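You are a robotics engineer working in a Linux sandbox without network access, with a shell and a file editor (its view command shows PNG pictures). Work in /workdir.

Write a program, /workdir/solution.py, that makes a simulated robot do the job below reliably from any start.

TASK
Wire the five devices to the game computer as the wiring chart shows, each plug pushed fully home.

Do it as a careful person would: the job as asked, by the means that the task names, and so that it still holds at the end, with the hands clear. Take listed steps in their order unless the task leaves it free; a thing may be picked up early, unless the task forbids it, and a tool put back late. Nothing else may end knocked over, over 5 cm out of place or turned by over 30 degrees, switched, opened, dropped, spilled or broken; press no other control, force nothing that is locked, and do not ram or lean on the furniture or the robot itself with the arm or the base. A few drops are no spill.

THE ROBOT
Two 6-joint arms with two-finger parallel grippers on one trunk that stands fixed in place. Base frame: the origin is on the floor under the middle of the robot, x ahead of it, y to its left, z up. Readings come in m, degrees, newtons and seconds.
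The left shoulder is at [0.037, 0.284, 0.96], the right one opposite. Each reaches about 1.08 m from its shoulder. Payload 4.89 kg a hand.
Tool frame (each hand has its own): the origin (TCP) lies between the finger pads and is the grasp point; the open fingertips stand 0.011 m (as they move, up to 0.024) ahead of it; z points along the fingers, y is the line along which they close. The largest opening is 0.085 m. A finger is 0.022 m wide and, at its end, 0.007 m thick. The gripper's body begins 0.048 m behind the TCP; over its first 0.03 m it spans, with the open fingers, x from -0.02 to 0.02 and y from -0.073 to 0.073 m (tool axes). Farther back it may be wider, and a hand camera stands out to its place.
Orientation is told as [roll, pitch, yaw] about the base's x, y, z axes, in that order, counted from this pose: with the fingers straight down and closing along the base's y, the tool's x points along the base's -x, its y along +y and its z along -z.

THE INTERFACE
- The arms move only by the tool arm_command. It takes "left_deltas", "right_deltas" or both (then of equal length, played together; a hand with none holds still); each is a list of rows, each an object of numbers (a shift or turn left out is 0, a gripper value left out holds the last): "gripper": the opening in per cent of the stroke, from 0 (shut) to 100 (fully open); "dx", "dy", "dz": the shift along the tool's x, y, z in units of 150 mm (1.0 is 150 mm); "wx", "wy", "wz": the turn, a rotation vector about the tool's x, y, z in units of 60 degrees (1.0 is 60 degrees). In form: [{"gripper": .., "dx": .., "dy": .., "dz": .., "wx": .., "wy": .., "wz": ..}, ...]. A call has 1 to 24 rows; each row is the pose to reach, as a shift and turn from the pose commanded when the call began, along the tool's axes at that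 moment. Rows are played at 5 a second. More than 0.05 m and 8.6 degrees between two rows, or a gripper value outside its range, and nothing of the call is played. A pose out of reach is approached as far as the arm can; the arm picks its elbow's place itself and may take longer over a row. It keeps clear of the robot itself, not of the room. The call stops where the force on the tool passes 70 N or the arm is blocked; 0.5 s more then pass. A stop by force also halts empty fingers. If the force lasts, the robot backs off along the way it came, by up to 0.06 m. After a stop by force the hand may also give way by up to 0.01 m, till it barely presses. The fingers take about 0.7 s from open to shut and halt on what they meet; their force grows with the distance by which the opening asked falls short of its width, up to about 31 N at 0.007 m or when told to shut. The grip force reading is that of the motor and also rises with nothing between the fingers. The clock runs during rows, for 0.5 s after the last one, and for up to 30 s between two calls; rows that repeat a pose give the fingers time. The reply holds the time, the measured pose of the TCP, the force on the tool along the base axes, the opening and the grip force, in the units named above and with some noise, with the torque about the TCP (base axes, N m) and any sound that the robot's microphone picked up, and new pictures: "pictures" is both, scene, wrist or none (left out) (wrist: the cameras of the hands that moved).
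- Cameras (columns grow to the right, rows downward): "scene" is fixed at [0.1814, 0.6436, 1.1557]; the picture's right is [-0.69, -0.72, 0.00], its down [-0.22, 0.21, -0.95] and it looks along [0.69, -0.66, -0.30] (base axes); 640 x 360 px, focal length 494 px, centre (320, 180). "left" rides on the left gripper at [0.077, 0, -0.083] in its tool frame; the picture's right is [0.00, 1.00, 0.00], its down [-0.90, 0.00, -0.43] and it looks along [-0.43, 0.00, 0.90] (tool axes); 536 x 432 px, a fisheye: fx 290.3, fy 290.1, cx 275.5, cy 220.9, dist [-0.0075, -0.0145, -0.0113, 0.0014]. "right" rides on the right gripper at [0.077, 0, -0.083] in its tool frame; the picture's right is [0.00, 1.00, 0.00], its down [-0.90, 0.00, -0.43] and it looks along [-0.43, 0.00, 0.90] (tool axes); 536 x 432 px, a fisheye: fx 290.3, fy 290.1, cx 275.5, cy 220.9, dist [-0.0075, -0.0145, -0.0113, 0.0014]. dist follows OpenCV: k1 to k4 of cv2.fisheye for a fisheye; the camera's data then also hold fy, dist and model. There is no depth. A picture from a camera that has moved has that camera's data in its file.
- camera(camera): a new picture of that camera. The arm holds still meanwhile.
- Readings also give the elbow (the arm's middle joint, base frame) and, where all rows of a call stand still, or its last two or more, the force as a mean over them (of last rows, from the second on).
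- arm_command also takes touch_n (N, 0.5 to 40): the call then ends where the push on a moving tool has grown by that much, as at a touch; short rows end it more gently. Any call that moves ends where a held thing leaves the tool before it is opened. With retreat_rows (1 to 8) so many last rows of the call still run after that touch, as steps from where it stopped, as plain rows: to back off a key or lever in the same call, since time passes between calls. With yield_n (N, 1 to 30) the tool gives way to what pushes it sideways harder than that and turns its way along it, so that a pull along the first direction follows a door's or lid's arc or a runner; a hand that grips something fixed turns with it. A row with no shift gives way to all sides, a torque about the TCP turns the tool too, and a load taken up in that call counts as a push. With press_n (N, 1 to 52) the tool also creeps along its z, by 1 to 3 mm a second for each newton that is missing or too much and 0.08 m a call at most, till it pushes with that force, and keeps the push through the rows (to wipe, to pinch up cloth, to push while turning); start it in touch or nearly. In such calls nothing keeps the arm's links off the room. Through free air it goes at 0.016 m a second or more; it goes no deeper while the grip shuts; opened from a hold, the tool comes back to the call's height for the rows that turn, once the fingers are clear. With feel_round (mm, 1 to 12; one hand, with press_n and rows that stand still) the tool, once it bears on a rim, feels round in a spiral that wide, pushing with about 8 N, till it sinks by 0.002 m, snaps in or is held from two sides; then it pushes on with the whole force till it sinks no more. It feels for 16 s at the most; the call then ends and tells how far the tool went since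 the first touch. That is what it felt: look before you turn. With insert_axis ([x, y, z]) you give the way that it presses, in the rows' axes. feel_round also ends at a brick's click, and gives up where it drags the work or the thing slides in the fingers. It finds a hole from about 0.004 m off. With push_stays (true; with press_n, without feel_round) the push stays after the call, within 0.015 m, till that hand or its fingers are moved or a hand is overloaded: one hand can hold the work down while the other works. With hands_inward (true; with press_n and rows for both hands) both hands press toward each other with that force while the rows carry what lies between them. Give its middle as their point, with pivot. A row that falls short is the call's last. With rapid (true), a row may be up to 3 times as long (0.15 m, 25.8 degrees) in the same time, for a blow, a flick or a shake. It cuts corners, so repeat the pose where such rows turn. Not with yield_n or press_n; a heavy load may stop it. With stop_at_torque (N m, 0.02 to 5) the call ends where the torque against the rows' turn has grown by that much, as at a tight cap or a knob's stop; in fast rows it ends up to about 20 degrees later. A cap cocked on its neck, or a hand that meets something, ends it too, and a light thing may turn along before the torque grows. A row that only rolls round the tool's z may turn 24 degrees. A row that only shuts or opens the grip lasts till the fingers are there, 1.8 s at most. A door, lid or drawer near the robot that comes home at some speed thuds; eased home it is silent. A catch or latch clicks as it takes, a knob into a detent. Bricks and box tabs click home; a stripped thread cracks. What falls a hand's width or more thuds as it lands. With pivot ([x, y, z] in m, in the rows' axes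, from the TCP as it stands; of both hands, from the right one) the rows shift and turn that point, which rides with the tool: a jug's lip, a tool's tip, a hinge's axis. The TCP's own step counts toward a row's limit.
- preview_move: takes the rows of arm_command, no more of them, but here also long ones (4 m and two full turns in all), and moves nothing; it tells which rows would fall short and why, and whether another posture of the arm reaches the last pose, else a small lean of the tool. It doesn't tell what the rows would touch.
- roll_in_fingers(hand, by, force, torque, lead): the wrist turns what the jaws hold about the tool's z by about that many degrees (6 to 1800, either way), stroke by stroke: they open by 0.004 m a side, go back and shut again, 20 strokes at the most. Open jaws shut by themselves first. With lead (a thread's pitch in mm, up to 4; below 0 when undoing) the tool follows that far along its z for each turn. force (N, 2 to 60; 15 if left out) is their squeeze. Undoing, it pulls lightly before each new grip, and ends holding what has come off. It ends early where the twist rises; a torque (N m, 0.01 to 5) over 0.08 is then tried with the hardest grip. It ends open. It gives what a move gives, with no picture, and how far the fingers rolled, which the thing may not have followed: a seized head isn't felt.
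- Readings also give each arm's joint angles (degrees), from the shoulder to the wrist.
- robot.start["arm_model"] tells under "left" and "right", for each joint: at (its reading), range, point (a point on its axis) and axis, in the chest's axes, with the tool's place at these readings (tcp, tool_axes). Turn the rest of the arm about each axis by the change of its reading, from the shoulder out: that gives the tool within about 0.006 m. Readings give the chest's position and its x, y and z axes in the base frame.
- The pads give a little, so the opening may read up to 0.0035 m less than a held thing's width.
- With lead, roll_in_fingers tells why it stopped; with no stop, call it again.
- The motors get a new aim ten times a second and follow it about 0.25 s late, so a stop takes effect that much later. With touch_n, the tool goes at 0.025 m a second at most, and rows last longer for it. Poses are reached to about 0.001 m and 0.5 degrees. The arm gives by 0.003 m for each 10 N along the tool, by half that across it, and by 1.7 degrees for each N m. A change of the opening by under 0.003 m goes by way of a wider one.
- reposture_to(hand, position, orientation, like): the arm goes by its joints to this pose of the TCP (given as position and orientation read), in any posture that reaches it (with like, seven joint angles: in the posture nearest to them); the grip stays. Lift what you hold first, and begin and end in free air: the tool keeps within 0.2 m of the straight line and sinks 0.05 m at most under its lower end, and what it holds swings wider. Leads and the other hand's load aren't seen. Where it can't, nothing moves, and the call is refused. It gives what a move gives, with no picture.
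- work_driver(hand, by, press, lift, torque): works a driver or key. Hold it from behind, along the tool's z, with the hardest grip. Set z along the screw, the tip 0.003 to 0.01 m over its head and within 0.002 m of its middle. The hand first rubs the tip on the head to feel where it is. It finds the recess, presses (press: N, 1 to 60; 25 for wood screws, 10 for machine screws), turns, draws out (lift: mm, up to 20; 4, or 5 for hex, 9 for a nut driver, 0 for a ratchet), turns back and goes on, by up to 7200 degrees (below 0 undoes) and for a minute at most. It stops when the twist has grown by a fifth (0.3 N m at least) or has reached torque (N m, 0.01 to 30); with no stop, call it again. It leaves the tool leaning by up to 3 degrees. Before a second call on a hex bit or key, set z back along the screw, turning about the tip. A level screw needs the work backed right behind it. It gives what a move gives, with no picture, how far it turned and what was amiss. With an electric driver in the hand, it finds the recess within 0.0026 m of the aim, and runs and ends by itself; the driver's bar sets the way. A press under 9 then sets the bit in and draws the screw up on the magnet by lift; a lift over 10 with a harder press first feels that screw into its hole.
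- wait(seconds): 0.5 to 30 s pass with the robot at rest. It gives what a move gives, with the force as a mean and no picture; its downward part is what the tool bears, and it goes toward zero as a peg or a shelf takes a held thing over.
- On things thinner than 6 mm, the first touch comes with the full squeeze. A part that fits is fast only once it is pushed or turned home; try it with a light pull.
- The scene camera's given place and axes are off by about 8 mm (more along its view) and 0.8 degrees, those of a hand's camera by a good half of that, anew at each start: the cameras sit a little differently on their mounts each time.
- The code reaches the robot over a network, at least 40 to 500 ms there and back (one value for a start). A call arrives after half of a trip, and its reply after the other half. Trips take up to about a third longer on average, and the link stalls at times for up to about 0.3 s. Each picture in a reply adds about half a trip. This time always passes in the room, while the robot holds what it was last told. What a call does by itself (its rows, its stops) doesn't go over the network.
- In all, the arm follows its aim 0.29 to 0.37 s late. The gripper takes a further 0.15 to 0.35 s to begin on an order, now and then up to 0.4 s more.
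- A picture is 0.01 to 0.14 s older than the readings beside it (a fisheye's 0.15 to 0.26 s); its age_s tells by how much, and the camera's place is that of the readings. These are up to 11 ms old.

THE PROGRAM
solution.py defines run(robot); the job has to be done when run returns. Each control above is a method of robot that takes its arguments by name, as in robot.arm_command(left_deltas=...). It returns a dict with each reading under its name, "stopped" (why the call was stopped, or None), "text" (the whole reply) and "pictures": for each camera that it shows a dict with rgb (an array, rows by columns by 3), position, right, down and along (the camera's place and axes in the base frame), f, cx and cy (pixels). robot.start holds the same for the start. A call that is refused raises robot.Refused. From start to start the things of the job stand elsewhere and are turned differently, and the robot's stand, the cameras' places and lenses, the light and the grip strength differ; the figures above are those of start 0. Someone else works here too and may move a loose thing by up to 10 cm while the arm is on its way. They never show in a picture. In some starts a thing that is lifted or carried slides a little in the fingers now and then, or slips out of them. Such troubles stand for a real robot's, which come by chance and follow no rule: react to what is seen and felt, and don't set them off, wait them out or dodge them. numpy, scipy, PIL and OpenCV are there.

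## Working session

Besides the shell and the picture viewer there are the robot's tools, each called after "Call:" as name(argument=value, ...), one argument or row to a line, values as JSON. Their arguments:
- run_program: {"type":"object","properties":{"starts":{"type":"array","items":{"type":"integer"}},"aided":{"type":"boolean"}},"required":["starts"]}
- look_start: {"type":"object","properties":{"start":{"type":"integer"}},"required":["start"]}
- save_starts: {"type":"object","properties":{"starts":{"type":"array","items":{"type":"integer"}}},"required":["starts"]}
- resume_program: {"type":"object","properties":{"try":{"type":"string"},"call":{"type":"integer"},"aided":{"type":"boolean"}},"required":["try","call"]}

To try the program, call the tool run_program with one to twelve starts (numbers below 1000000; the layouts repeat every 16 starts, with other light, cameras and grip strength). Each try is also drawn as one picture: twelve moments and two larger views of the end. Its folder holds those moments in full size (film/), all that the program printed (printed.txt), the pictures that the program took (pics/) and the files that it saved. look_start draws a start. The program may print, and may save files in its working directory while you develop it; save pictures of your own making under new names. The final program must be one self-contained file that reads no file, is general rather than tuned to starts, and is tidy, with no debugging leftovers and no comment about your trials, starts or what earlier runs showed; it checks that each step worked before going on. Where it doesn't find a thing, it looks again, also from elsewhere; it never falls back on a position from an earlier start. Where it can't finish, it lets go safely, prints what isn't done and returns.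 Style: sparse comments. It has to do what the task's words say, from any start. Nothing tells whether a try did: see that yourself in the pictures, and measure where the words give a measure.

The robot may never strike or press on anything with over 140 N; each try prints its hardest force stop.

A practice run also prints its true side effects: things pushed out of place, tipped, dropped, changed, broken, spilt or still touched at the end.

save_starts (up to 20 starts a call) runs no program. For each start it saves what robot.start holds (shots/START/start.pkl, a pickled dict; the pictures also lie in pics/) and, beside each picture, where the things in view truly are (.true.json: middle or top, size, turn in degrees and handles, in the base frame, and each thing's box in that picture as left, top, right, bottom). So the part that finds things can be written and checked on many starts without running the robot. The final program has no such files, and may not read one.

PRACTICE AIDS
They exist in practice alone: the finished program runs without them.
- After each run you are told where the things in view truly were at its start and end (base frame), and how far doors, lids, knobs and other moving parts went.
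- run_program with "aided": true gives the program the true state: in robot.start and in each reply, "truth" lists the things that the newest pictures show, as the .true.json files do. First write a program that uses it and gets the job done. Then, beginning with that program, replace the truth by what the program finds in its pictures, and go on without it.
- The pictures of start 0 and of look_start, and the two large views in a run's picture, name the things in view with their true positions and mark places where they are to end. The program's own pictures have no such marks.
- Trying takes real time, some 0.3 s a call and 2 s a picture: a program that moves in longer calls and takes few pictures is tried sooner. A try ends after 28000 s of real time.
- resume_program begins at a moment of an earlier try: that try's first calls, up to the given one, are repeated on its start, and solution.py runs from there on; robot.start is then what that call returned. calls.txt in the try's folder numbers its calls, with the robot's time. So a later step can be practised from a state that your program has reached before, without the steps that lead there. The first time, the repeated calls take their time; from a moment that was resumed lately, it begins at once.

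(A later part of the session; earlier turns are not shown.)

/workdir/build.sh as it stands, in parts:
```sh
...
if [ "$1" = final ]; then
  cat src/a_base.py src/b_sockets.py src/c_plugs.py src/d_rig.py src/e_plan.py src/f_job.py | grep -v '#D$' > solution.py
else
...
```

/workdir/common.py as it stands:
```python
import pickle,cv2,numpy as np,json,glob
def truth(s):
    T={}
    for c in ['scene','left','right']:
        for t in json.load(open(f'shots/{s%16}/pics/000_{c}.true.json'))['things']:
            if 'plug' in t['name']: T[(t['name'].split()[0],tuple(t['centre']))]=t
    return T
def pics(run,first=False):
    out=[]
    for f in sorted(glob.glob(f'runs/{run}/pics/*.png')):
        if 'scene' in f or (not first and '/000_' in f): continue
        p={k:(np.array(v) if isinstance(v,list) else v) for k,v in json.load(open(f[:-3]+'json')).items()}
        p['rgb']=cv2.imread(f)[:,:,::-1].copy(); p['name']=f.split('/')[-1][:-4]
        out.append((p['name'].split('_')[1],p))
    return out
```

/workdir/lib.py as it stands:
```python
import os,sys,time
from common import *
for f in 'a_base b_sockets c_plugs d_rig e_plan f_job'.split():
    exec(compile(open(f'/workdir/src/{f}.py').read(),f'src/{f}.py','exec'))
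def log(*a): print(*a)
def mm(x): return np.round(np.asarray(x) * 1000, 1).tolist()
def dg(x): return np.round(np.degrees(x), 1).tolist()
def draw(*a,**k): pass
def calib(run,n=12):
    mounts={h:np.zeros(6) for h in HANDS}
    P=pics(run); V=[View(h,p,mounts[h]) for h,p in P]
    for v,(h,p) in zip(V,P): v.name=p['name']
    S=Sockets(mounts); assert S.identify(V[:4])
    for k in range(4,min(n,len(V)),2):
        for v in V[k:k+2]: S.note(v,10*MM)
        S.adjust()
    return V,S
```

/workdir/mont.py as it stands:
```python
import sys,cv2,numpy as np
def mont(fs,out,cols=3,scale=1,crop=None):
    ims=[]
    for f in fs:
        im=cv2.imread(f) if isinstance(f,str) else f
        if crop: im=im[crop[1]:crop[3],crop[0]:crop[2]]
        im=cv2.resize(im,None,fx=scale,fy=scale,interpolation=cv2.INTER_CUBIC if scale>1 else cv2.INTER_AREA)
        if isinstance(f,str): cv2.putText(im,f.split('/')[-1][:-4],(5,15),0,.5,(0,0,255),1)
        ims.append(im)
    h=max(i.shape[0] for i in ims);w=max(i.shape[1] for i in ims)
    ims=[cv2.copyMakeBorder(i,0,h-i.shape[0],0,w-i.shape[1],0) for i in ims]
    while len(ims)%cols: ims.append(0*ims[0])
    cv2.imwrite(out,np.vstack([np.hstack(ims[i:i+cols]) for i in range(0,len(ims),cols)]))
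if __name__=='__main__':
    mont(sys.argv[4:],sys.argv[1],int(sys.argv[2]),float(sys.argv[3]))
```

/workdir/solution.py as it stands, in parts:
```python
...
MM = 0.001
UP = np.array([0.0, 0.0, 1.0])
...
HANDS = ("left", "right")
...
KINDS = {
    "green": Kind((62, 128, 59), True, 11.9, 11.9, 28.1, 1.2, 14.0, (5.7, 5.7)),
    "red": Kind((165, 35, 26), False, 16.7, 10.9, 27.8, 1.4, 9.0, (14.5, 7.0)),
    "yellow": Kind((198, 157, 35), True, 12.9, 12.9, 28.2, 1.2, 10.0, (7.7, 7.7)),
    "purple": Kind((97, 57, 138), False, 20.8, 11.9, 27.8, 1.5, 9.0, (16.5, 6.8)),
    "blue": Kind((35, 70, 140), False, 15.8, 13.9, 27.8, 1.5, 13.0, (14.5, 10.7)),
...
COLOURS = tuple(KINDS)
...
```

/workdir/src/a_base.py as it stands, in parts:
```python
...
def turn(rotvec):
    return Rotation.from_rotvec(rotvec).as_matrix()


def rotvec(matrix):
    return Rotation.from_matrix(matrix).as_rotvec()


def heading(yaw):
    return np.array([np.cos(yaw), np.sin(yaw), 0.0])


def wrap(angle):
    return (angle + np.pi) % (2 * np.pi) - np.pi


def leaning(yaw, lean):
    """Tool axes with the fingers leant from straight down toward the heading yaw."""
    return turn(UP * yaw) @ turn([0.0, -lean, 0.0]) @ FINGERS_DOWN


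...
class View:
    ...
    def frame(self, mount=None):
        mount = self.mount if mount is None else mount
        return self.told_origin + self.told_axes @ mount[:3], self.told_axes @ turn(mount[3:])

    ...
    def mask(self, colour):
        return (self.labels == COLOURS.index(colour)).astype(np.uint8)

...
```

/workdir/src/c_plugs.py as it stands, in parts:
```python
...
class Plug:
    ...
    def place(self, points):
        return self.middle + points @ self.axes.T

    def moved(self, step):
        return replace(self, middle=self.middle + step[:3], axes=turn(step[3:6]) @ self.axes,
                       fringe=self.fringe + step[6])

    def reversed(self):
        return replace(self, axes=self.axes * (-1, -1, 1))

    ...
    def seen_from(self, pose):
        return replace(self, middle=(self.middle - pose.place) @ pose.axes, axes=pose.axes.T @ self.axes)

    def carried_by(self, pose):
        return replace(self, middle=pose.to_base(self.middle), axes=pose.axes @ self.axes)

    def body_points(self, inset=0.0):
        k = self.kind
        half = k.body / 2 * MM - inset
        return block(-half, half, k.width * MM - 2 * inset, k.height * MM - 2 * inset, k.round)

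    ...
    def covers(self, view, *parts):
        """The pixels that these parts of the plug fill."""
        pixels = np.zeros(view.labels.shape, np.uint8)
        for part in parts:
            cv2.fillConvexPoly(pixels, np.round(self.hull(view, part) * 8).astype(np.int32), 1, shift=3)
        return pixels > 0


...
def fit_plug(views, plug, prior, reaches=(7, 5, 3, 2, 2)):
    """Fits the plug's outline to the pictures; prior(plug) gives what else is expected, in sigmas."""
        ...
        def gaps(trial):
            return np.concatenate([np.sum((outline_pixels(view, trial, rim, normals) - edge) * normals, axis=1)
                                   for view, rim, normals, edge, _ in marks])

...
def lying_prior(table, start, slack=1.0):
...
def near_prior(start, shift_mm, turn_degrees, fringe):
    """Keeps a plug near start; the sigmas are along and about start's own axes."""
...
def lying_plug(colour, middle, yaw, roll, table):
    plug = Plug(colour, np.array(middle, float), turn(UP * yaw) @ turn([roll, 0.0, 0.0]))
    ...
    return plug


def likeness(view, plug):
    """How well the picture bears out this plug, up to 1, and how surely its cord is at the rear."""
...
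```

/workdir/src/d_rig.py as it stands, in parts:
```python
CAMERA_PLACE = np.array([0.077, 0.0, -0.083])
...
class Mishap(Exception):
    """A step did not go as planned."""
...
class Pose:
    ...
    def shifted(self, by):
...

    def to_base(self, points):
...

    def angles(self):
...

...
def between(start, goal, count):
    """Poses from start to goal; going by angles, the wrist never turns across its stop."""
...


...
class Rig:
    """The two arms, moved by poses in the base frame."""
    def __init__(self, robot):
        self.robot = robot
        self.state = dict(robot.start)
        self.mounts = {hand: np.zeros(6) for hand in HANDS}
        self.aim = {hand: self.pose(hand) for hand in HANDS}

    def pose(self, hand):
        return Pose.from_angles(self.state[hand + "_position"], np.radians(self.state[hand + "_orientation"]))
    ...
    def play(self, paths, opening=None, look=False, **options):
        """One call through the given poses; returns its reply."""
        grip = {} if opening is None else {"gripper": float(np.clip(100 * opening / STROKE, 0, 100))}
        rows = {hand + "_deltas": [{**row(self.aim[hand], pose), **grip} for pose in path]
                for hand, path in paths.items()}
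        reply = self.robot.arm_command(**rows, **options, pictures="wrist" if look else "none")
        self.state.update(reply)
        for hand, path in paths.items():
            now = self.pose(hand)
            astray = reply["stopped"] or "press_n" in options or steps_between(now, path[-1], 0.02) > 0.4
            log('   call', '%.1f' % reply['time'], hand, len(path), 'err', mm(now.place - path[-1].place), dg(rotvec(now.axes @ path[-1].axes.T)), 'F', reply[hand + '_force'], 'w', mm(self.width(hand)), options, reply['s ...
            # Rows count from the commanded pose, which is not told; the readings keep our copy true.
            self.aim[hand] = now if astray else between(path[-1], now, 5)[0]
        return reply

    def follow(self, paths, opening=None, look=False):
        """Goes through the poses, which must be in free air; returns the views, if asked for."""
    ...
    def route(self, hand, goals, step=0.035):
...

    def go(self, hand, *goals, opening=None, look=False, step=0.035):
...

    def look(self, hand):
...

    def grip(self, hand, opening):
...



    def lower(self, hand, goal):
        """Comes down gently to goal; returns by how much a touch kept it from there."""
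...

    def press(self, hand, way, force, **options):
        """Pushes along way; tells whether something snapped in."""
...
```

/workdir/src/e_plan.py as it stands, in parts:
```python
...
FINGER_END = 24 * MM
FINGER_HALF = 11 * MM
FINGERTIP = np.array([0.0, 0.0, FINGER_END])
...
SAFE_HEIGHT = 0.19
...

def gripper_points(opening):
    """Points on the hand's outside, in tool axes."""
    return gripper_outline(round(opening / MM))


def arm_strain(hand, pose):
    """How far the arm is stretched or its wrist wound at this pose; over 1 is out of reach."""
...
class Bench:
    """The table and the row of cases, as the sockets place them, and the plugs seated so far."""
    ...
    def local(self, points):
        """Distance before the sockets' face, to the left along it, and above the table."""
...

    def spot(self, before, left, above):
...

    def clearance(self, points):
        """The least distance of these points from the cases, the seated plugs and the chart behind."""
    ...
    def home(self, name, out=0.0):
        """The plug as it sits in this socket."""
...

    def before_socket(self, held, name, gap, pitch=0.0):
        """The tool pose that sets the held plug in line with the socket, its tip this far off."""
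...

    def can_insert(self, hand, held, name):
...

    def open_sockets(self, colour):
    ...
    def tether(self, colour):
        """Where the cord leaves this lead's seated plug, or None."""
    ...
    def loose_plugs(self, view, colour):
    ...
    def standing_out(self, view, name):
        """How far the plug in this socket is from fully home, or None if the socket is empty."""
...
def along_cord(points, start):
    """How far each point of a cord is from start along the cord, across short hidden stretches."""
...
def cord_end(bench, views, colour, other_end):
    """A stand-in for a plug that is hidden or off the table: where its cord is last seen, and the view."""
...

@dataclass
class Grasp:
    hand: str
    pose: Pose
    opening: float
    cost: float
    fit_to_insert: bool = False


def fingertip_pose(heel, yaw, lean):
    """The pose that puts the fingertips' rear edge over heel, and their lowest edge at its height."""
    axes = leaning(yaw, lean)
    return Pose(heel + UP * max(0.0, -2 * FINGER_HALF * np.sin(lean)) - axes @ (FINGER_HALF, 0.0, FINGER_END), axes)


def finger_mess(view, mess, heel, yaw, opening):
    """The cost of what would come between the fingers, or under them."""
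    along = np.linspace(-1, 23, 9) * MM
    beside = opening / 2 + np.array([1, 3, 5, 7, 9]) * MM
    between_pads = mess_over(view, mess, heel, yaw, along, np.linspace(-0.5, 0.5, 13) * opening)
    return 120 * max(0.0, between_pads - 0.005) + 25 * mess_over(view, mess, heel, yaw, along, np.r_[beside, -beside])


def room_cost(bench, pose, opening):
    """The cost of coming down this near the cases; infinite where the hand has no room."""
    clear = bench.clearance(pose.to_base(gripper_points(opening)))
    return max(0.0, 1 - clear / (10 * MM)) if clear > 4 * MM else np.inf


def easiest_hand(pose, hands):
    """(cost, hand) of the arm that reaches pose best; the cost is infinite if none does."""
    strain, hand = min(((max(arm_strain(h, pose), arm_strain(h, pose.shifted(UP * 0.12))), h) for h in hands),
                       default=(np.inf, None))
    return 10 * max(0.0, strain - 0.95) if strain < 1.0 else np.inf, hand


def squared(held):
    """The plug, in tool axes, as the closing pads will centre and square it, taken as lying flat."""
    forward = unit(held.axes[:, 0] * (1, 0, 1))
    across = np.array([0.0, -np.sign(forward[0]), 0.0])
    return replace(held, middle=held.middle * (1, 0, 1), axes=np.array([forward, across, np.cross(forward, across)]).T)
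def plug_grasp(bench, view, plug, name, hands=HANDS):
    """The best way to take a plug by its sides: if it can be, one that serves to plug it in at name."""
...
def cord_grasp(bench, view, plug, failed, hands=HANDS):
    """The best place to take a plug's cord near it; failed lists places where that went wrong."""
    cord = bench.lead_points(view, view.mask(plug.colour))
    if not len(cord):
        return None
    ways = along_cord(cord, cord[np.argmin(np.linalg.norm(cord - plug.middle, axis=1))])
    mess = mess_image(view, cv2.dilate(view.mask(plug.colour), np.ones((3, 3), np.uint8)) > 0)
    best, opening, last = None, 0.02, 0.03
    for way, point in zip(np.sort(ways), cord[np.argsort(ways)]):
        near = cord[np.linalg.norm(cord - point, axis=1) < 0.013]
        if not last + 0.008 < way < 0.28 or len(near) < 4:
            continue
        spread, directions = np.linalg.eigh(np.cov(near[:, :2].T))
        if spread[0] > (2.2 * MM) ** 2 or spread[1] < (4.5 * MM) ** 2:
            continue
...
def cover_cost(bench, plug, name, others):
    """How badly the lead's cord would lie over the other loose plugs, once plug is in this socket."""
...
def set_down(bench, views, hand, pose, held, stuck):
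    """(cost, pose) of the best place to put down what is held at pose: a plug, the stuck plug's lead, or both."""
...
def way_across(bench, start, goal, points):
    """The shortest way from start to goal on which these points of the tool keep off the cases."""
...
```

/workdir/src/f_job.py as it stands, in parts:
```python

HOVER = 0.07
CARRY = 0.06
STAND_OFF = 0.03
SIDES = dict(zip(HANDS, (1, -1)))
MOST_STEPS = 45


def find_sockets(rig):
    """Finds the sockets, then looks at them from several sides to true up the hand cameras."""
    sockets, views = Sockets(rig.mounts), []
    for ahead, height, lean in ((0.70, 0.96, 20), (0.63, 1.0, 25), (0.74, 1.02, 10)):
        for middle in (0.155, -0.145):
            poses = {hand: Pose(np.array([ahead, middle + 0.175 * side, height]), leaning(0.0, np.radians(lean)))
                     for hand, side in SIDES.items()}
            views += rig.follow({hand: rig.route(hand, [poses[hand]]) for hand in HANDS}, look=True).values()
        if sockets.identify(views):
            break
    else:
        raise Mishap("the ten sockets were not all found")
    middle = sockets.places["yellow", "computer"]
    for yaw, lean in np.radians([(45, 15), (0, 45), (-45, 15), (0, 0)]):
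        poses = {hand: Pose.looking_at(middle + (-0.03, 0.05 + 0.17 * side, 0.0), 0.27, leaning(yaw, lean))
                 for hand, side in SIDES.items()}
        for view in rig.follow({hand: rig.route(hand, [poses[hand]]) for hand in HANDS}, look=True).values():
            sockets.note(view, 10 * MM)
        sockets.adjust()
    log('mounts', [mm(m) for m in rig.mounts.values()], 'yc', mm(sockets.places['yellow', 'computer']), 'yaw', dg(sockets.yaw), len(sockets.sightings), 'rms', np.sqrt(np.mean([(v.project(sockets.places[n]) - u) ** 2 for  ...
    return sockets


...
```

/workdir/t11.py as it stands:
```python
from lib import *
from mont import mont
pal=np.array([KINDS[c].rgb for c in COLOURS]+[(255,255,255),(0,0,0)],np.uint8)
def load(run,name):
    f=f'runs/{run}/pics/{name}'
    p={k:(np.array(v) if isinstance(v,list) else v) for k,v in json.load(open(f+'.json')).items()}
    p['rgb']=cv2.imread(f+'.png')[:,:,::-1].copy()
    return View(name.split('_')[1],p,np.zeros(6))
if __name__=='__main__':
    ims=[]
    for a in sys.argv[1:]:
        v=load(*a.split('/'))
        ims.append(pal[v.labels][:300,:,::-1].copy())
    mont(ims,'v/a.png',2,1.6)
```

```bash
cd /workdir; cp src/f_job.py v/f_job_007.py; python3 - <<'E'
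s=open('src/f_job.py').read()
a=s.index('def find_sockets'); b=s.index('@dataclass\nclass Step')
find=s[a:b]
new='''

HOVER = 0.07
STAND_OFF = 0.03
AJAR = 0.035
MOST_STEPS = 50


'''+find+'''@dataclass
class Step:
    """One thing to do: take plug to socket, or take it or its cord to tow the stuck plug free."""
    cost: float
    grasp: Grasp
    plug: Plug
    socket: tuple = None
    stuck: Plug = None
    by_cord: bool = False


def distinct(sightings):
    """One sighting for each plug, the surest first."""
    kept = []
    for plug, view in sorted(sightings, key=lambda s: np.linalg.norm(s[0].middle - s[1].frame()[0]) / 2 - s[0].score):
        if all(np.linalg.norm(plug.middle - other.middle) > 0.025 for other, _ in kept):
            kept.append((plug, view))
    return kept


class Job:
    def __init__(self, rig, sockets):
        self.rig, self.bench = rig, Bench(sockets)
        self.views = []
        self.held = None
        self.failures = {True: [], False: []}
        self.detours = dict.fromkeys(COLOURS, 0)

    # Looking and choosing

    def risen(self, pose):
        return pose.shifted(UP * max(0.0, self.bench.table + SAFE_HEIGHT - pose.place[2]))

    def look_over(self, before, apart):
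        rig, axes = self.rig, leaning(self.bench.yaw, np.radians(5))
        goals = {hand: Pose(self.bench.spot(before, apart * side, 0.3) - axes @ CAMERA_PLACE, axes)
                 for hand, side in SIDES.items()}
        paths = {hand: rig.route(hand, [self.risen(rig.aim[hand]), goals[hand]]) for hand in HANDS}
        return list(rig.follow(paths, AJAR, look=True).values())

    def survey(self):
        """The loose plugs of each colour, each with the view that shows it best."""
        bench, self.views = self.bench, []
        wanted = {colour: len(bench.open_sockets(colour)) for colour in COLOURS if bench.open_sockets(colour)}
        seen = {colour: [] for colour in wanted}
        for before, apart in ((0.22, 0.22), (0.13, 0.38), (0.3, 0.15)):
            views = self.look_over(before, apart)
            self.views += views
            for colour in wanted:
                seen[colour] += [(plug, view) for view in views for plug in bench.loose_plugs(view, colour)]
            loose = {colour: distinct(seen[colour])[:count] for colour, count in wanted.items()}
            if all(sum(plug.score > 0.6 for plug, _ in loose[colour]) == count for colour, count in wanted.items()):
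                break
        for colour, found in loose.items():
            if len(found) < wanted[colour]:
                end = cord_end(bench, self.views, colour, found[0][0].middle if found else bench.tether(colour))
                found += [] if end is None else [end]
        log('loose', {c: [(mm(bench.local(p.middle)[:2]), dg(p.yaw), round(float(p.score), 2), 'side' * int(abs(p.axes[2, 2]) < .7)) for p, _ in f] for c, f in loose.items()})  #D
        return loose

    def doubt(self, plug):
        """What counts against a grasp on this plug: a poor sighting, and failures where it lies."""
        misses = sum(np.linalg.norm((plug.middle - place)[:2]) < 0.025 for place in self.failures[False])
        return 10 * max(0.0, 0.75 - plug.score) + 3 * misses

    def best_step(self, plug, view, name, mate):
        """The best way to get on with one loose plug; mate is its lead's other loose plug, with its view."""
        bench, detour = self.bench, 4 + 1.5 * self.detours[plug.colour]

        def moving(grasp, taken, stuck):
            held = taken and squared(taken.seen_from(grasp.pose))
            return grasp.cost + detour + set_down(bench, self.views, grasp.hand, grasp.pose, held, stuck)[0]

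        steps = []
        if plug.score and (grasp := plug_grasp(bench, view, plug, name)):
            cost = grasp.cost if grasp.fit_to_insert else moving(grasp, plug, None) - 4
            steps.append(Step(cost + self.doubt(plug), grasp, plug, name))
        if not steps or steps[0].cost > detour:
            if grasp := cord_grasp(bench, view, plug, self.failures[True]):
                steps.append(Step(moving(grasp, None, plug), grasp, plug, stuck=plug, by_cord=True))
            if mate and mate[0].score and (grasp := plug_grasp(bench, mate[1], mate[0], None)):
                steps.append(Step(moving(grasp, mate[0], plug) + 3 + self.doubt(mate[0]), grasp, mate[0], stuck=plug))
        for s in steps: log('  option %.1f' % s.cost, '%.1f' % s.grasp.cost, name, mm(bench.local(s.grasp.pose.place)[:2]), dg(s.grasp.pose.angles()), s.grasp.hand, 'fit' * s.grasp.fit_to_insert, 'cord' * s.by_cord, 'tow' * (s.stuck is not None))  #D
        return min((step for step in steps if step.cost < np.inf), key=lambda step: step.cost, default=None)

    def next_step(self):
        """The crowded plugs at the computer go first, and of them those that later cords would bury."""
        bench, loose, tasks = self.bench, [], []
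        for colour, found in self.survey().items():
            names = bench.open_sockets(colour)
            for (plug, view), mate in zip(found, found[::-1] if len(found) == 2 else [None]):
                rival = bench.local(mate[0].middle)[1] if mate else np.mean([bench.left[name] for name in names])
                tasks.append((plug, view, names[-1] if bench.local(plug.middle)[1] > rival else names[0], mate))
                loose.append(plug)
        best, best_rank = None, np.inf
        for plug, view, name, mate in sorted(tasks, key=lambda task: task[2][1]):
            rank = 12 * (name[1] == "device") + 1.5 * self.detours[plug.colour]
            step = self.best_step(plug, view, name, mate) if name[1] == "computer" or rank < best_rank else None
            if step is None:
                continue
            before = bench.local(plug.middle)[0]
            rank += step.cost + 4 * max(before, 0.0)
            if step.grasp.fit_to_insert:
                rank += cover_cost(bench, plug, name, [other for other in loose if other.colour != plug.colour])
            elif name[1] == "computer" and before < 0.06:
                rank -= 15
            if rank < best_rank:
                best, best_rank = step, rank
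        return best

    # Moving

    def reach_over(self, hand, goal, opening):
        """Parks the other hand and comes down to goal from above; returns the view from there."""
        rig, idle = self.rig, HANDS[hand == "left"]
        parked = Pose(self.bench.spot(0.28, 0.45 * SIDES[idle], 0.3), leaning(self.bench.yaw, 0.0))
        rig.follow({hand: rig.route(hand, [self.risen(rig.aim[hand]), self.risen(goal)]),
                    idle: rig.route(idle, [self.risen(rig.aim[idle]), parked])}, opening)
        return rig.go(hand, goal, look=True)

    def hover(self, step):
        """Goes over the grasp and plans it anew from there, as the lead may have been moved."""
        rig, bench, hand = self.rig, self.bench, step.grasp.hand
        view = self.reach_over(hand, step.grasp.pose.shifted(UP * HOVER), max(step.grasp.opening, 0.03))
        for _ in range(4):
            near = [plug for plug in bench.loose_plugs(view, step.plug.colour)
                    if np.linalg.norm(plug.middle - step.plug.middle) < 0.12 and (plug.score > 0.6 or not step.by_cord)]
            if not near and not step.by_cord:
                raise Mishap("the plug is not where it was seen")
            plug = max(near or [step.plug], key=lambda p: p.score - 3 * np.linalg.norm(p.middle - step.plug.middle))
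            if step.by_cord:
                grasp = cord_grasp(bench, view, plug, self.failures[True], [hand])
            else:
                plug = fit_plug([view], plug, lying_prior(bench.table, plug, 2.0), (3, 2, 2))
                draw(view, plug, 'hover')  #D
                grasp = plug_grasp(bench, view, plug, step.socket, [hand])
            if grasp is None:
                raise Mishap("there is no room for the hand")
            log('hover', mm(bench.local(plug.middle)), dg(plug.yaw), 'pitch', dg(plug.axes[2, 0]), '%.2f' % plug.score, 'side' * int(abs(plug.axes[2, 2]) < .7), 'grasp %.1f' % grasp.cost, mm(bench.local(grasp.pose.place)), dg(grasp.pose.angles()), mm(grasp.opening), grasp.fit_to_insert)  #D
            step = replace(step, grasp=grasp, plug=plug, stuck=plug if step.by_cord else step.stuck)
            over = grasp.pose.shifted(UP * HOVER)
            if np.linalg.norm(over.place - rig.aim[hand].place) < 0.03:
                return step
            view = rig.go(hand, *way_across(bench, rig.aim[hand], over, gripper_points(0.045)), look=True)
        raise Mishap("the lead does not stay put")

    def close_on(self, grasp):
        """Comes down on the grasp and shuts; returns the tool's pose before the fingers touched."""
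        rig, hand = self.rig, grasp.hand
        way = way_across(self.bench, rig.aim[hand], grasp.pose.shifted(UP * HOVER), gripper_points(grasp.opening))
        rig.go(hand, *way, grasp.pose.shifted(UP * 0.02), opening=grasp.opening, step=0.02)
        if rig.lower(hand, grasp.pose) > 4.5 * MM:
            raise Mishap("a finger came down on something")
        pose = rig.pose(hand)
        rig.grip(hand, 0.0)
        return pose

    def take_cord(self, step):
        self.close_on(step.grasp)
        if not 2 * MM < self.rig.width(step.grasp.hand) < 8.5 * MM:
            raise Mishap("the fingers did not close on one cord")

    def take_plug(self, step):
        """Takes the plug and notes how it sits in the fingers; one that lies on its side is laid flat instead."""
        rig, hand, kind = self.rig, step.grasp.hand, step.plug.kind
        expected = squared(step.plug.seen_from(self.close_on(step.grasp)))
        width = rig.width(hand) / MM
        if not kind.round and abs(width - kind.height) < min(1.5, abs(width - kind.width)):
            self.tip_over(hand, step.plug)
            raise Mishap("the plug lay on its side")
        if abs(width - kind.width) > 2.5:
            raise Mishap("the fingers did not close on the plug alone")
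        view = rig.look(hand)
        self.held = expected
        self.read_held(hand, view, (3.0, 0.7, 0.7), (1.0, 2.0, 1.0), 1.5)
        log('corded %.2f' % likeness(view, self.held.carried_by(rig.pose(hand)))[1])  #D
        if likeness(view, self.held.carried_by(rig.pose(hand)))[1] < -0.15:
            self.held = self.held.reversed()

    def read_held(self, hand, view, shift_mm, turn_degrees, fringe):
        """Updates the held plug's pose in the fingers, as far as the picture shows it."""
        if self.rig.width(hand) < (self.held.kind.width - 2.5) * MM:
            raise Mishap("the plug has slipped out of the fingers")
        pose = self.rig.pose(hand)
        expected = self.held.carried_by(pose)
        plug = fit_plug([view], expected, near_prior(expected, shift_mm, turn_degrees, fringe), (12, 7, 5, 3, 2, 2))
        draw(view, plug, 'held')  #D
        log('held', mm(plug.seen_from(pose).middle), 'moved', mm((plug.middle - expected.middle) @ expected.axes), dg(rotvec(plug.axes @ expected.axes.T) @ expected.axes), 'fringe %.2f score %.2f' % (plug.fringe, plug.score))  #D
        if plug.score > 0.35:
            self.held = plug.seen_from(pose)

    def tip_over(self, hand, plug):
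        """Takes a plug that lies on its side by its top, and tilts it till it falls flat."""
        rig, bench, lift = self.rig, self.bench, UP * 9 * MM
        rig.grip(hand, rig.width(hand) + 6 * MM)
        rig.go(hand, rig.aim[hand].shifted(lift))
        rig.grip(hand, 0.0)
        now, foot = rig.aim[hand], np.r_[plug.middle[:2], bench.table]
        tilts = [turn(heading(plug.yaw) * np.radians(angle)) for angle in (54, -54)]
        pose = max((Pose(foot + lift + tilt @ (now.place - foot), tilt @ now.axes) for tilt in tilts),
                   key=lambda pose: min(bench.clearance(pose.to_base(gripper_points(AJAR))), 1 - arm_strain(hand, pose)))
        rig.go(hand, now.shifted(lift), pose)
        rig.grip(hand, rig.width(hand) + 5 * MM)
        rig.go(hand, pose.shifted(-0.03 * pose.axes[:, 2]), step=0.01)

    def carry(self, hand, goal, height, look=False):
        """Lifts what is held, takes it over the table at this height and brings it to goal from above."""
        rig, bench = self.rig, self.bench
        level = bench.table + FINGER_END + height
        start, end = (pose.shifted(UP * max(0.0, level - pose.place[2])) for pose in (rig.aim[hand], goal))
        points = np.vstack([gripper_points(rig.width(hand))] + ([self.held.tip] if self.held else []))
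        return rig.go(hand, start, *way_across(bench, start, end, points), goal, look=look, step=0.02)

    def release(self, hand):
        rig = self.rig
        rig.grip(hand, min(rig.width(hand) + 10 * MM, 0.045))
        self.held = None
        clear = rig.aim[hand].shifted(UP * 0.04 - self.bench.inward * 0.015)
        rig.follow({hand: rig.route(hand, [clear], 0.014) + between(clear, self.risen(clear), 4)})

    def put_down(self, hand, stuck):
        """Lays what is held on a free part of the table; a plug is turned toward the cases if that helps."""
        rig, bench, now = self.rig, self.bench, self.rig.aim[hand]
        points = np.vstack([gripper_points(0.02)] + ([self.held.place(self.held.body_points())] if self.held else []))
        low = now.place + UP * (bench.table + 1 * MM - now.to_base(points)[:, 2].min())
        off = wrap(self.held.carried_by(now).yaw - bench.yaw) if self.held else 0.0
        places = [(abs(swing), *set_down(bench, self.views, hand, Pose(low, turn(UP * swing) @ now.axes), self.held, stuck))
                  for swing in {0.0, -off / 3, -off * 2 / 3}]
        _, cost, goal = min(places, key=lambda place: place[0] / 2 + place[1])
        log('put down %.1f' % cost, mm(bench.local(goal.place)), dg(goal.angles()))  #D
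        self.carry(hand, goal.shifted(UP * 0.02), 0.03)
        rig.lower(hand, goal)
        self.release(hand)

    def plug_in(self, hand, name):
        """Brings the held plug to its socket and pushes it in until it clicks."""
        rig, bench, tip = self.rig, self.bench, self.held.kind.tip * MM

        def depth():
            log('tip', mm(bench.local(rig.pose(hand).to_base(self.held.tip)) - bench.local(bench.sockets[name])))  #D
            return (rig.pose(hand).to_base(self.held.tip) - bench.sockets[name]) @ bench.inward

        view = self.carry(hand, bench.before_socket(self.held, name, STAND_OFF), 0.06, look=True)
        for spiral in (3, 5, 8):
            self.read_held(hand, view, (3.0, 0.5, 1.5), (1.0, 5.0, 1.5), 0.2)
            if not bench.can_insert(hand, self.held, name):
                break
            rig.go(hand, bench.before_socket(self.held, name, 4 * MM), step=0.007)
            depth()  #D
            clicked = rig.press(hand, bench.inward, 20, feel_round=spiral)
            clicked = clicked or (depth() > 2.5 * MM and rig.press(hand, bench.inward, 28))
            out = 0.0 if clicked else bench.standing_out(rig.look(hand), name)
            log('clicked', clicked, 'out', out, bench.standing_out(rig.look(hand), name), mm(depth()))  #D
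            if out is not None and out < tip - 4 * MM and depth() > 2.5 * MM:
                bench.seated.add(name)
                self.release(hand)
                if not clicked:
                    self.push_home(name, out)
                return
            back = rig.aim[hand].shifted(-bench.inward * (max(depth(), 0.0) + 8 * MM))
            view = rig.go(hand, back, bench.before_socket(self.held, name, STAND_OFF), step=0.007, look=True)
        raise Mishap("the plug did not click in")

    def push_home(self, name, out):
        """Pushes a plug that stands out of its socket from behind, with the fingers shut on its boot."""
        rig, bench = self.rig, self.bench
        axes = leaning(bench.yaw, np.radians(15))
        rear = bench.sockets[name] - bench.inward * (KINDS[name[0]].body * MM + max(out, 0.0) + 5 * MM)
        pose = Pose(rear - axes @ (-FINGER_HALF, 0.0, FINGER_END - 7 * MM), axes)
        hand = min(HANDS, key=lambda hand: arm_strain(hand, pose))
        log('PUSH HOME', name, mm(out))  #D
        self.reach_over(hand, pose.shifted(UP * HOVER), 0.026)
        try:
            self.close_on(Grasp(hand, pose, 0.026, 0.0))
            rig.press(hand, bench.inward, 35)
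        finally:
            self.release(hand)

    def let_go(self, hand, stuck=None):
        """Frees the hand after a mishap, without letting anything fall."""
        rig = self.rig
        lifted = rig.pose(hand).place[2] > self.bench.table + FINGER_END + 0.015
        if lifted and (self.held or stuck) and 2 * MM < rig.width(hand) < 0.025 and rig.shut[hand]:
            try:
                return self.put_down(hand, stuck)
            except Mishap as mishap:
                print("putting down:", mishap)
        self.release(hand)

    # The job

    def do(self, step):
        hand = step.grasp.hand
        log('STEP', step.plug.colour, step.socket, hand, 'cord' * step.by_cord)  #D
        try:
            step = self.hover(step)
            (self.take_cord if step.by_cord else self.take_plug)(step)
            if step.socket and self.bench.can_insert(hand, self.held, step.socket):
                return self.plug_in(hand, step.socket)
            self.detours[step.plug.colour] += 1
            self.put_down(hand, step.stuck)
        except Mishap as mishap:
            print(f"{step.plug.colour} lead: {mishap}")
            log('MISHAP', mishap)  #D
            self.failures[step.by_cord].append(step.grasp.pose.to_base(FINGERTIP))
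            self.let_go(hand, step.stuck)

    def inspect(self):
        """The plugs that do not look fully home, with how far they stand out; None for an empty socket."""
        bench, amiss = self.bench, dict.fromkeys(self.bench.seated)
        for before, apart in ((0.1, 0.17), (0.12, 0.3)):
            views = self.look_over(before, apart)
            for name in list(amiss):
                out = bench.standing_out(min(views, key=lambda v: np.linalg.norm(v.frame()[0] - bench.sockets[name])), name)
                log('inspect', name, out)  #D
                if out is not None:
                    amiss[name] = out
            amiss = {name: out for name, out in amiss.items() if out is None or out > 2 * MM}
            if not amiss:
                break
        return amiss

    def wire(self):
        """Works till every plug is seen to be home; returns the sockets for which that is not so."""
        bench, idle_rounds = self.bench, 0
        for _ in range(MOST_STEPS):
            try:
                if len(bench.seated) < len(bench.sockets) and (step := self.next_step()):
                    self.do(step)
                    continue
                amiss = self.inspect()
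                undone = set(bench.sockets) - bench.seated | set(amiss)
                idle_rounds += 1
                if not undone or idle_rounds > 3:
                    return undone
                bench.seated -= {name for name, out in amiss.items() if out is None}
                for name in bench.seated & set(amiss):
                    self.push_home(name, amiss[name])
            except Mishap as mishap:
                print(mishap)
                log('MISHAP outer', mishap)  #D
        return set(bench.sockets) - bench.seated | set(self.inspect())


def run(robot):
    rig = Rig(robot)
    try:
        undone = Job(rig, find_sockets(rig)).wire()
    except Mishap as mishap:
        print("Not done, the wiring had to be given up:", mishap)
        return
    for colour, end in sorted(undone):
        print(f"Not done: the {colour} plug is not home in the {end}.")
    if not undone:
        print("All ten plugs are home.")
'''
open('src/f_job.py','w').write(new)
s=open('src/d_rig.py').read()
s=s.replace('''        self.aim = {hand: self.pose(hand) for hand in HANDS}
''','''        self.aim = {hand: self.pose(hand) for hand in HANDS}
        self.shut = dict.fromkeys(HANDS, False)
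''')
s=s.replace('''        reply = self.robot.arm_command(**rows, **options, pictures="wrist" if look else "none")
        self.state.update(reply)
''','''        try:
            reply = self.robot.arm_command(**rows, **options, pictures="wrist" if look else "none")
        except self.robot.Refused as refusal:
            raise Mishap(refusal) from refusal
        self.state.update(reply)
        self.shut.update({} if opening is None else dict.fromkeys(paths, opening == 0))
''')
s=s.replace("opening)\n\n\n\n    def lower","opening)\n\n    def lower")
open('src/d_rig.py','w').write(s)
s=open('src/e_plan.py').read()
s=s.replace('''    ways = along_cord(cord, cord[np.argmin(np.linalg.norm(cord - plug.middle, axis=1))])
''','''    gaps = np.linalg.norm(cord - plug.middle, axis=1)
    ways = gaps.min() + along_cord(cord, cord[np.argmin(gaps)])
''')
open('src/e_plan.py','w').write(s)
E
grep -h -B1 '^held\|^put down' runs/007*/out.txt | grep -o ' w [0-9.]* {}' | sort | uniq -c | sort -k3 -n | awk '{printf "%s(%s) ",$3,$1}'; echo
cat > t9.py <<'E'
from lib import *
for run in ['006_start0']+[f'004_start{s}' for s in [1,4,6,9,13]]+['007_start16','007_start20']:
    t=time.time(); V,S=calib(run); print(run,mm(S.places['yellow','computer']),len(S.sightings),'%.1fs'%(time.time()-t))
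    job=Job(None,S); job.look_over=lambda *a: V[12:14] if run.startswith('007') else V[:4]
    t=time.time(); s=job.next_step(); print('->',s.plug.colour,s.socket,s.by_cord,'%.1fs'%(time.time()-t))
    if s.stuck is not None or not s.grasp.fit_to_insert:
        c,g=set_down(job.bench,job.views,s.grasp.hand,s.grasp.pose,None if s.by_cord else squared(s.plug.seen_from(s.grasp.pose)),s.stuck); print('down',c,mm(job.bench.local(g.place)))
E
python3 t9.py 2>&1 | cut -c1-520
```

```text
2.3(1) 2.7(2) 3.0(2) 3.1(1) 3.2(2) 3.4(1) 3.6(1) 3.8(1) 5.7(1) 12.2(2) 12.4(2) 12.6(4) 12.7(2) 12.8(4) 13.1(2) 15.9(4) 16.1(4) 16.2(2) 16.7(2) 17.0(2) 17.1(3) 17.2(1) 20.8(3) 20.9(2) 21.1(2) 21.2(1) 
006_start0 [889.7, -70.1, 776.6] 68 5.5s
loose {'green': [([37.3, 93.6], -93.4, 0.89, ''), ([11.4, 464.3], 79.1, 0.8, '')], 'red': [([85.7, 439.1], 86.7, 0.97, ''), ([105.2, 67.4], -93.7, 0.95, '')], 'yellow': [([164.1, -21.2], -85.5, 0.95, ''), ([190.8, 350.0], 94.3, 0.92, '')], 'purple': [([77.3, -55.5], 97.9, 0.86, ''), ([24.0, -424.7], -79.7, 0.8, '')], 'blue': [([121.0, -60.0], 92.7, 0.8, ''), ([103.1, -431.8], -85.3, 0.77, '')]}
  option 8.2 2.7 ('green', 'computer') [51.1, 220.1] [-0.0, -28.0, -50.2] left  cord tow
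  option 10.3 0.0 ('green', 'computer') [13.3, 454.8] [0.0, -13.0, 79.1] left   tow
  option 0.0 0.0 ('red', 'computer') [104.6, 77.1] [0.0, -13.0, -93.7] left fit  
  option 0.0 0.0 ('yellow', 'computer') [164.9, -11.6] [0.0, -13.0, -85.5] right fit  
  option 0.0 0.0 ('purple', 'computer') [76.0, -65.1] [0.0, -13.0, 97.9] right fit  
  option 0.0 0.0 ('blue', 'computer') [120.5, -69.6] [-0.0, -13.0, 92.7] right fit  
-> green None True 5.6s
down 1.5634890462886186 [131.3, 340.0, 26.7]
004_start1 [888.5, 81.2, 774.7] 41 2.6s
loose {'green': [([29.2, 73.1], -76.6, 0.93, ''), ([100.2, 440.3], 97.9, 0.89, '')], 'red': [([189.1, -62.0], -89.4, 0.98, ''), ([192.3, 309.7], 90.7, 0.97, '')], 'yellow': [([149.3, 98.6], -88.3, 0.94, ''), ([159.8, 471.7], 91.2, 0.9, '')], 'purple': [([66.0, -58.5], 90.7, 0.93, ''), ([62.1, -430.6], -91.2, 0.86, '')], 'blue': [([180.0, -398.9], -100.7, 0.89, ''), ([109.2, -33.8], 79.4, 0.88, '')]}
  option 6.8 2.2 ('green', 'computer') [70.8, 206.5] [-0.0, -3.0, -54.8] left  cord tow
  option 9.1 0.0 ('green', 'computer') [98.9, 430.8] [0.0, -13.0, 97.9] left   tow
  option 0.0 0.0 ('red', 'computer') [189.2, -52.3] [0.0, -13.0, -89.4] left fit  
  option 0.0 0.0 ('yellow', 'computer') [149.6, 108.3] [0.0, -13.0, -88.3] left fit  
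  option 0.6 0.6 ('purple', 'computer') [65.9, -68.1] [0.0, -13.0, 90.7] right fit  
  option 0.0 0.0 ('blue', 'computer') [110.9, -43.3] [0.0, -13.0, 79.4] right fit  
-> green None True 5.0s
down 0.6092618484691117 [140.7, 236.5, 24.8]
004_start4 [839.3, -65.7, 772.3] 38 2.5s
loose {'green': [([56.4, 91.0], -90.4, 0.96, ''), ([59.9, 461.0], 86.9, 0.9, '')], 'red': [([91.4, 64.7], -90.0, 0.99, ''), ([91.4, 435.1], 89.7, 0.97, '')], 'yellow': [([157.0, 55.9], -87.0, 0.96, ''), ([178.3, 426.3], 93.4, 0.9, '')], 'purple': [([163.5, -86.5], 108.3, 0.94, ''), ([36.9, -438.2], -66.1, 0.91, '')], 'blue': [([55.1, 12.6], 79.0, 0.93, ''), ([126.0, -350.8], -104.6, 0.88, '')]}
  option 2.1 2.1 ('green', 'computer') [60.3, 99.9] [0.0, -13.0, -66.4] left fit  
  option 0.2 0.2 ('red', 'computer') [91.4, 74.4] [0.0, -13.0, -90.0] left fit  
  option 0.0 0.0 ('yellow', 'computer') [157.5, 65.6] [0.0, -13.0, -87.0] left fit  
  option 0.0 0.0 ('purple', 'computer') [160.4, -95.6] [0.0, -13.0, 108.3] right fit  
  option 0.8 0.8 ('blue', 'computer') [57.5, 0.4] [0.0, -19.0, 79.0] right fit  
-> purple ('purple', 'computer') False 3.1s
004_start6 [833.8, -120.9, 779.7] 34 1.5s
loose {'green': [([170.2, 316.6], 85.7, 0.94, ''), ([194.1, -53.8], -93.3, 0.93, '')], 'red': [([82.6, 401.9], 90.6, 0.95, ''), ([86.7, 30.1], -90.1, 0.95, '')], 'yellow': [([128.0, 305.2], 88.0, 0.93, ''), ([145.7, -67.6], -92.2, 0.93, '')], 'purple': [([49.5, -91.7], 100.3, 0.93, ''), ([-16.4, -459.7], -75.9, 0.78, '')], 'blue': [([94.4, -46.8], 99.4, 0.9, ''), ([34.4, -415.4], -78.3, 0.82, '')]}
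  option 1.0 1.0 ('green', 'computer') [193.5, -44.1] [0.0, -13.0, -93.3] right fit  
  option 0.0 0.0 ('red', 'computer') [86.7, 39.8] [0.0, -13.0, -90.1] right fit  
  option 0.0 0.0 ('yellow', 'computer') [145.3, -57.9] [0.0, -13.0, -92.2] right fit  
  option 9.8 7.3 ('purple', 'computer') [58.1, -79.2] [0.0, -25.0, -55.7] right   
  option 7.7 2.8 ('purple', 'computer') [38.0, -122.1] [-0.0, -28.0, -45.0] right  cord tow
  option 12.1 1.2 ('purple', 'computer') [-16.6, -460.4] [-0.0, 12.0, -75.9] right   tow
  option 0.0 0.0 ('blue', 'computer') [92.9, -56.4] [0.0, -13.0, 99.4] right fit  
-> purple None True 4.9s
down 0.9363759928575682 [148.0, -162.0, 26.7]
004_start9 [887.2, -70.1, 776.5] 36 2.0s
loose {'green': [([56.4, 35.7], -87.5, 0.95, ''), ([59.9, 408.2], 85.3, 0.83, '')], 'red': [([176.1, -11.3], -85.8, 0.96, ''), ([203.5, 360.9], 94.0, 0.95, '')], 'yellow': [([99.9, -14.0], -86.5, 0.95, ''), ([121.7, 358.4], 93.4, 0.94, '')], 'purple': [([51.9, -99.6], 106.0, 0.94, ''), ([-49.3, -459.7], -69.1, 0.81, '')], 'blue': [([111.3, -121.6], 101.6, 0.89, ''), ([35.2, -488.5], -73.1, 0.84, '')]}
  option 1.2 1.2 ('green', 'computer') [58.8, 45.1] [0.0, -13.0, -75.5] left fit  
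  option 0.0 0.0 ('red', 'computer') [176.8, -1.6] [0.0, -13.0, -85.8] right fit  
  option 0.0 0.0 ('yellow', 'computer') [100.5, -4.3] [0.0, -13.0, -86.5] right fit  
  option 8.2 6.7 ('purple', 'computer') [56.1, -85.0] [0.0, -25.0, -74.0] right   
  option 7.7 3.0 ('purple', 'computer') [45.7, -157.5] [-0.0, -28.0, 49.2] right  cord tow
  option 12.4 2.4 ('purple', 'computer') [-51.3, -465.0] [0.0, -4.0, 110.9] right   tow
  option 0.0 0.0 ('blue', 'computer') [109.4, -131.1] [-0.0, -13.0, 101.6] right fit  
-> purple None True 4.6s
down 0.6955816871310981 [85.8, -97.5, 26.7]
004_start13 [835.8, -120.2, 777.8] 37 2.0s
loose {'green': [([189.8, 68.4], -105.6, 0.91, ''), ([41.6, 405.2], 61.9, 0.92, '')], 'red': [([194.5, 304.2], 87.5, 0.93, ''), ([189.3, 126.8], -101.5, 0.0, '')], 'yellow': [([127.5, 80.4], -100.4, 0.93, ''), ([136.9, 445.5], 105.5, 0.9, '')], 'purple': [([70.9, -17.1], 89.3, 0.92, ''), ([68.7, -390.3], -86.9, 0.89, '')], 'blue': [([161.8, -31.8], 93.1, 0.9, ''), ([125.6, -403.4], -81.2, 0.86, '')]}
  option 1.1 1.1 ('green', 'computer') [187.2, 77.7] [0.0, -13.0, -105.6] left fit  
  option 10.2 3.5 ('red', 'computer') [193.5, 274.8] [0.0, -3.0, 89.4] left  cord tow
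  option 10.8 1.1 ('red', 'computer') [195.0, 294.5] [0.0, -13.0, 87.5] left   tow
  option 0.0 0.0 ('yellow', 'computer') [125.7, 89.9] [0.0, -13.0, -100.4] left fit  
  option 0.0 0.0 ('purple', 'computer') [71.0, -26.8] [0.0, -13.0, 89.3] right fit  
  option 0.0 0.0 ('blue', 'computer') [161.3, -41.4] [0.0, -13.0, 93.1] right fit  
-> purple ('purple', 'computer') False 13.6s
007_start16 [889.4, -69.9, 776.3] 61 11.1s
loose {'green': [([36.6, 92.4], -89.9, 0.92, ''), ([11.8, 464.6], 82.9, 0.84, '')], 'red': [([85.7, 439.2], 88.1, 0.96, ''), ([104.8, 67.5], -92.5, 0.95, '')], 'yellow': [([190.7, 350.7], 93.1, 0.93, ''), ([164.0, -20.5], -85.7, 0.95, '')], 'purple': [([77.5, -55.4], 97.5, 0.92, ''), ([24.3, -424.4], -76.3, 0.82, '')], 'blue': [([121.2, -59.8], 91.3, 0.83, ''), ([103.6, -431.4], -82.9, 0.77, '')]}
  option 8.4 2.9 ('green', 'computer') [56.8, 229.5] [0.0, -28.0, -57.4] left  cord tow
  option 10.8 0.5 ('green', 'computer') [13.0, 455.0] [0.0, -13.0, 82.9] left   tow
  option 0.0 0.0 ('red', 'computer') [104.4, 77.2] [0.0, -13.0, -92.5] left fit  
  option 0.0 0.0 ('yellow', 'computer') [164.7, -10.9] [0.0, -13.0, -85.7] right fit  
  option 0.0 0.0 ('purple', 'computer') [76.2, -65.0] [0.0, -13.0, 97.5] right fit  
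  option 0.0 0.0 ('blue', 'computer') [121.0, -69.5] [0.0, -13.0, 91.3] right fit  
-> green None True 2.3s
down 1.4882178901356222 [136.8, 349.5, 26.7]
007_start20 [839.9, -70.0, 775.4] 66 12.5s
loose {'green': [([56.6, 89.3], -91.6, 0.9, ''), ([60.4, 462.4], 90.9, 0.91, '')], 'red': [([91.6, 63.9], -89.2, 0.95, ''), ([91.7, 436.2], 89.8, 0.94, '')], 'yellow': [([157.5, 54.9], -86.8, 0.94, ''), ([178.8, 426.7], 93.5, 0.92, '')], 'purple': [([163.6, -86.7], 108.9, 0.91, ''), ([37.4, -437.5], -67.0, 0.88, '')], 'blue': [([125.7, -350.9], -102.0, 0.84, ''), ([54.9, 12.5], 79.9, 0.81, '')]}
  option 1.9 1.9 ('green', 'computer') [60.3, 98.2] [0.0, -13.0, -67.6] left fit  
  option 0.0 0.0 ('red', 'computer') [91.7, 73.6] [0.0, -13.0, -89.2] left fit  
  option 0.0 0.0 ('yellow', 'computer') [158.0, 64.6] [0.0, -13.0, -86.8] left fit  
  option 0.0 0.0 ('purple', 'computer') [160.5, -95.9] [0.0, -13.0, 108.9] right fit  
  option 1.2 1.2 ('blue', 'computer') [58.6, 3.5] [0.0, -13.0, 67.9] right fit  
-> purple ('purple', 'computer') False 2.8s
```

```bash
cd /workdir; sed -i 's/if not 2 \* MM < self.rig.width(step.grasp.hand) < 8.5 \* MM/if not 1.2 * MM < self.rig.width(step.grasp.hand) < 7 * MM/; s/and 2 \* MM < rig.width(hand) < 0.025 and rig.shut\[hand\]/and rig.shut[hand] and rig.width(hand) > 1.2 * MM/' src/f_job.py; ls runs/004_start13/pics/*.png | head -12; python3 mont.py v/a.png 2 1.2 $(ls runs/004_start13/pics/*t.png | sed -n 3,6p)
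cat > t14.py <<'E'
from t11 import *
def tool(v):
    o,a=v.frame(); y=a[:,0]; look=a[:,2]; down=a[:,1]
    x=-0.4325*look-0.9016*down; z=0.9016*look-0.4325*down
    R=np.array([x,y,z]).T
    return Pose(v.told_origin-R@CAMERA_PLACE,R)
for run in ['007_start16','007_start20']:
    V,S=calib(run); B=Bench(S)
    for v in V[12:]:
        P=tool(v); h=B.local(P.place)[2]
        if h<0.035:
            best=None
            for c in COLOURS:
                pl=lying_plug(c,P.to_base(np.array([-.004,0,.017])),np.arctan2(-P.axes[1,0],-P.axes[0,0]),0,B.table)
                n=(v.mask(c)>0)[pl.covers(v,pl.body_points())].mean()
                if best is None or n>best[0]: best=(n,pl)
            pl=best[1]
            f=fit_plug([v],pl,near_prior(pl,(3,.7,.7),(1,2,1),1.5),(12,7,5,3,2,2))
            print(run,v.name,pl.colour,'%.2f'%f.score,np.round(likeness(v,f),2),mm(f.seen_from(P).middle))
E
python3 t14.py
```

```text
runs/004_start13/pics/000_left.png
runs/004_start13/pics/000_right.png
runs/004_start13/pics/000_scene.png
runs/004_start13/pics/001_left.png
runs/004_start13/pics/001_right.png
runs/004_start13/pics/002_left.png
runs/004_start13/pics/002_right.png
runs/004_start13/pics/004_left.png
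runs/004_start13/pics/004_right.png
007_start16 079_right purple 0.83 [0.92 0.64] [-3.0, -0.5, 22.7]
007_start16 094_left red 0.53 [0.71 0.69] [-3.2, -0.3, 21.3]
007_start16 109_right yellow 0.56 [0.69 0.73] [-3.2, 0.0, 22.1]
007_start16 135_right blue 1.00 [0.9  0.58] [-3.0, -0.5, 21.5]
007_start16 148_left green 0.83 [0.85 0.77] [-3.0, -0.4, 21.1]
007_start16 165_right purple 0.88 [0.91 0.7 ] [-2.2, -0.5, 22.4]
007_start16 179_right blue 0.94 [0.89 0.61] [-2.2, -0.6, 21.7]
007_start16 192_left green 0.70 [0.86 0.78] [-4.7, 1.3, 21.7]
007_start16 222_left red 0.77 [0.77 0.74] [-2.5, -0.2, 21.4]
007_start16 236_left yellow 0.80 [0.79 0.67] [-2.2, -0.4, 20.2]
007_start20 018_left red 0.49 [0.74 0.73] [-4.1, 0.4, 22.2]
007_start20 035_left yellow 0.80 [0.81 0.69] [-2.8, 0.4, 20.8]
007_start20 066_right purple 0.75 [0.89 0.58] [-2.6, 0.2, 22.8]
007_start20 081_left green 0.91 [0.9  0.67] [-3.9, 0.8, 21.5]
007_start20 096_right purple 0.81 [0.87 0.62] [-4.1, 0.3, 23.1]
007_start20 111_right blue 0.96 [0.91 0.61] [-2.4, 0.3, 22.0]
007_start20 127_right blue 0.57 [ 0.28 -0.62] [-8.2, 0.3, 23.0]
007_start20 180_left yellow 0.78 [0.73 0.63] [-2.4, 0.7, 20.7]
007_start20 196_left green 0.52 [0.57 0.4 ] [-7.0, 1.0, 23.9]
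007_start20 250_left red 0.98 [0.86 0.7 ] [-3.2, 0.7, 21.9]
```

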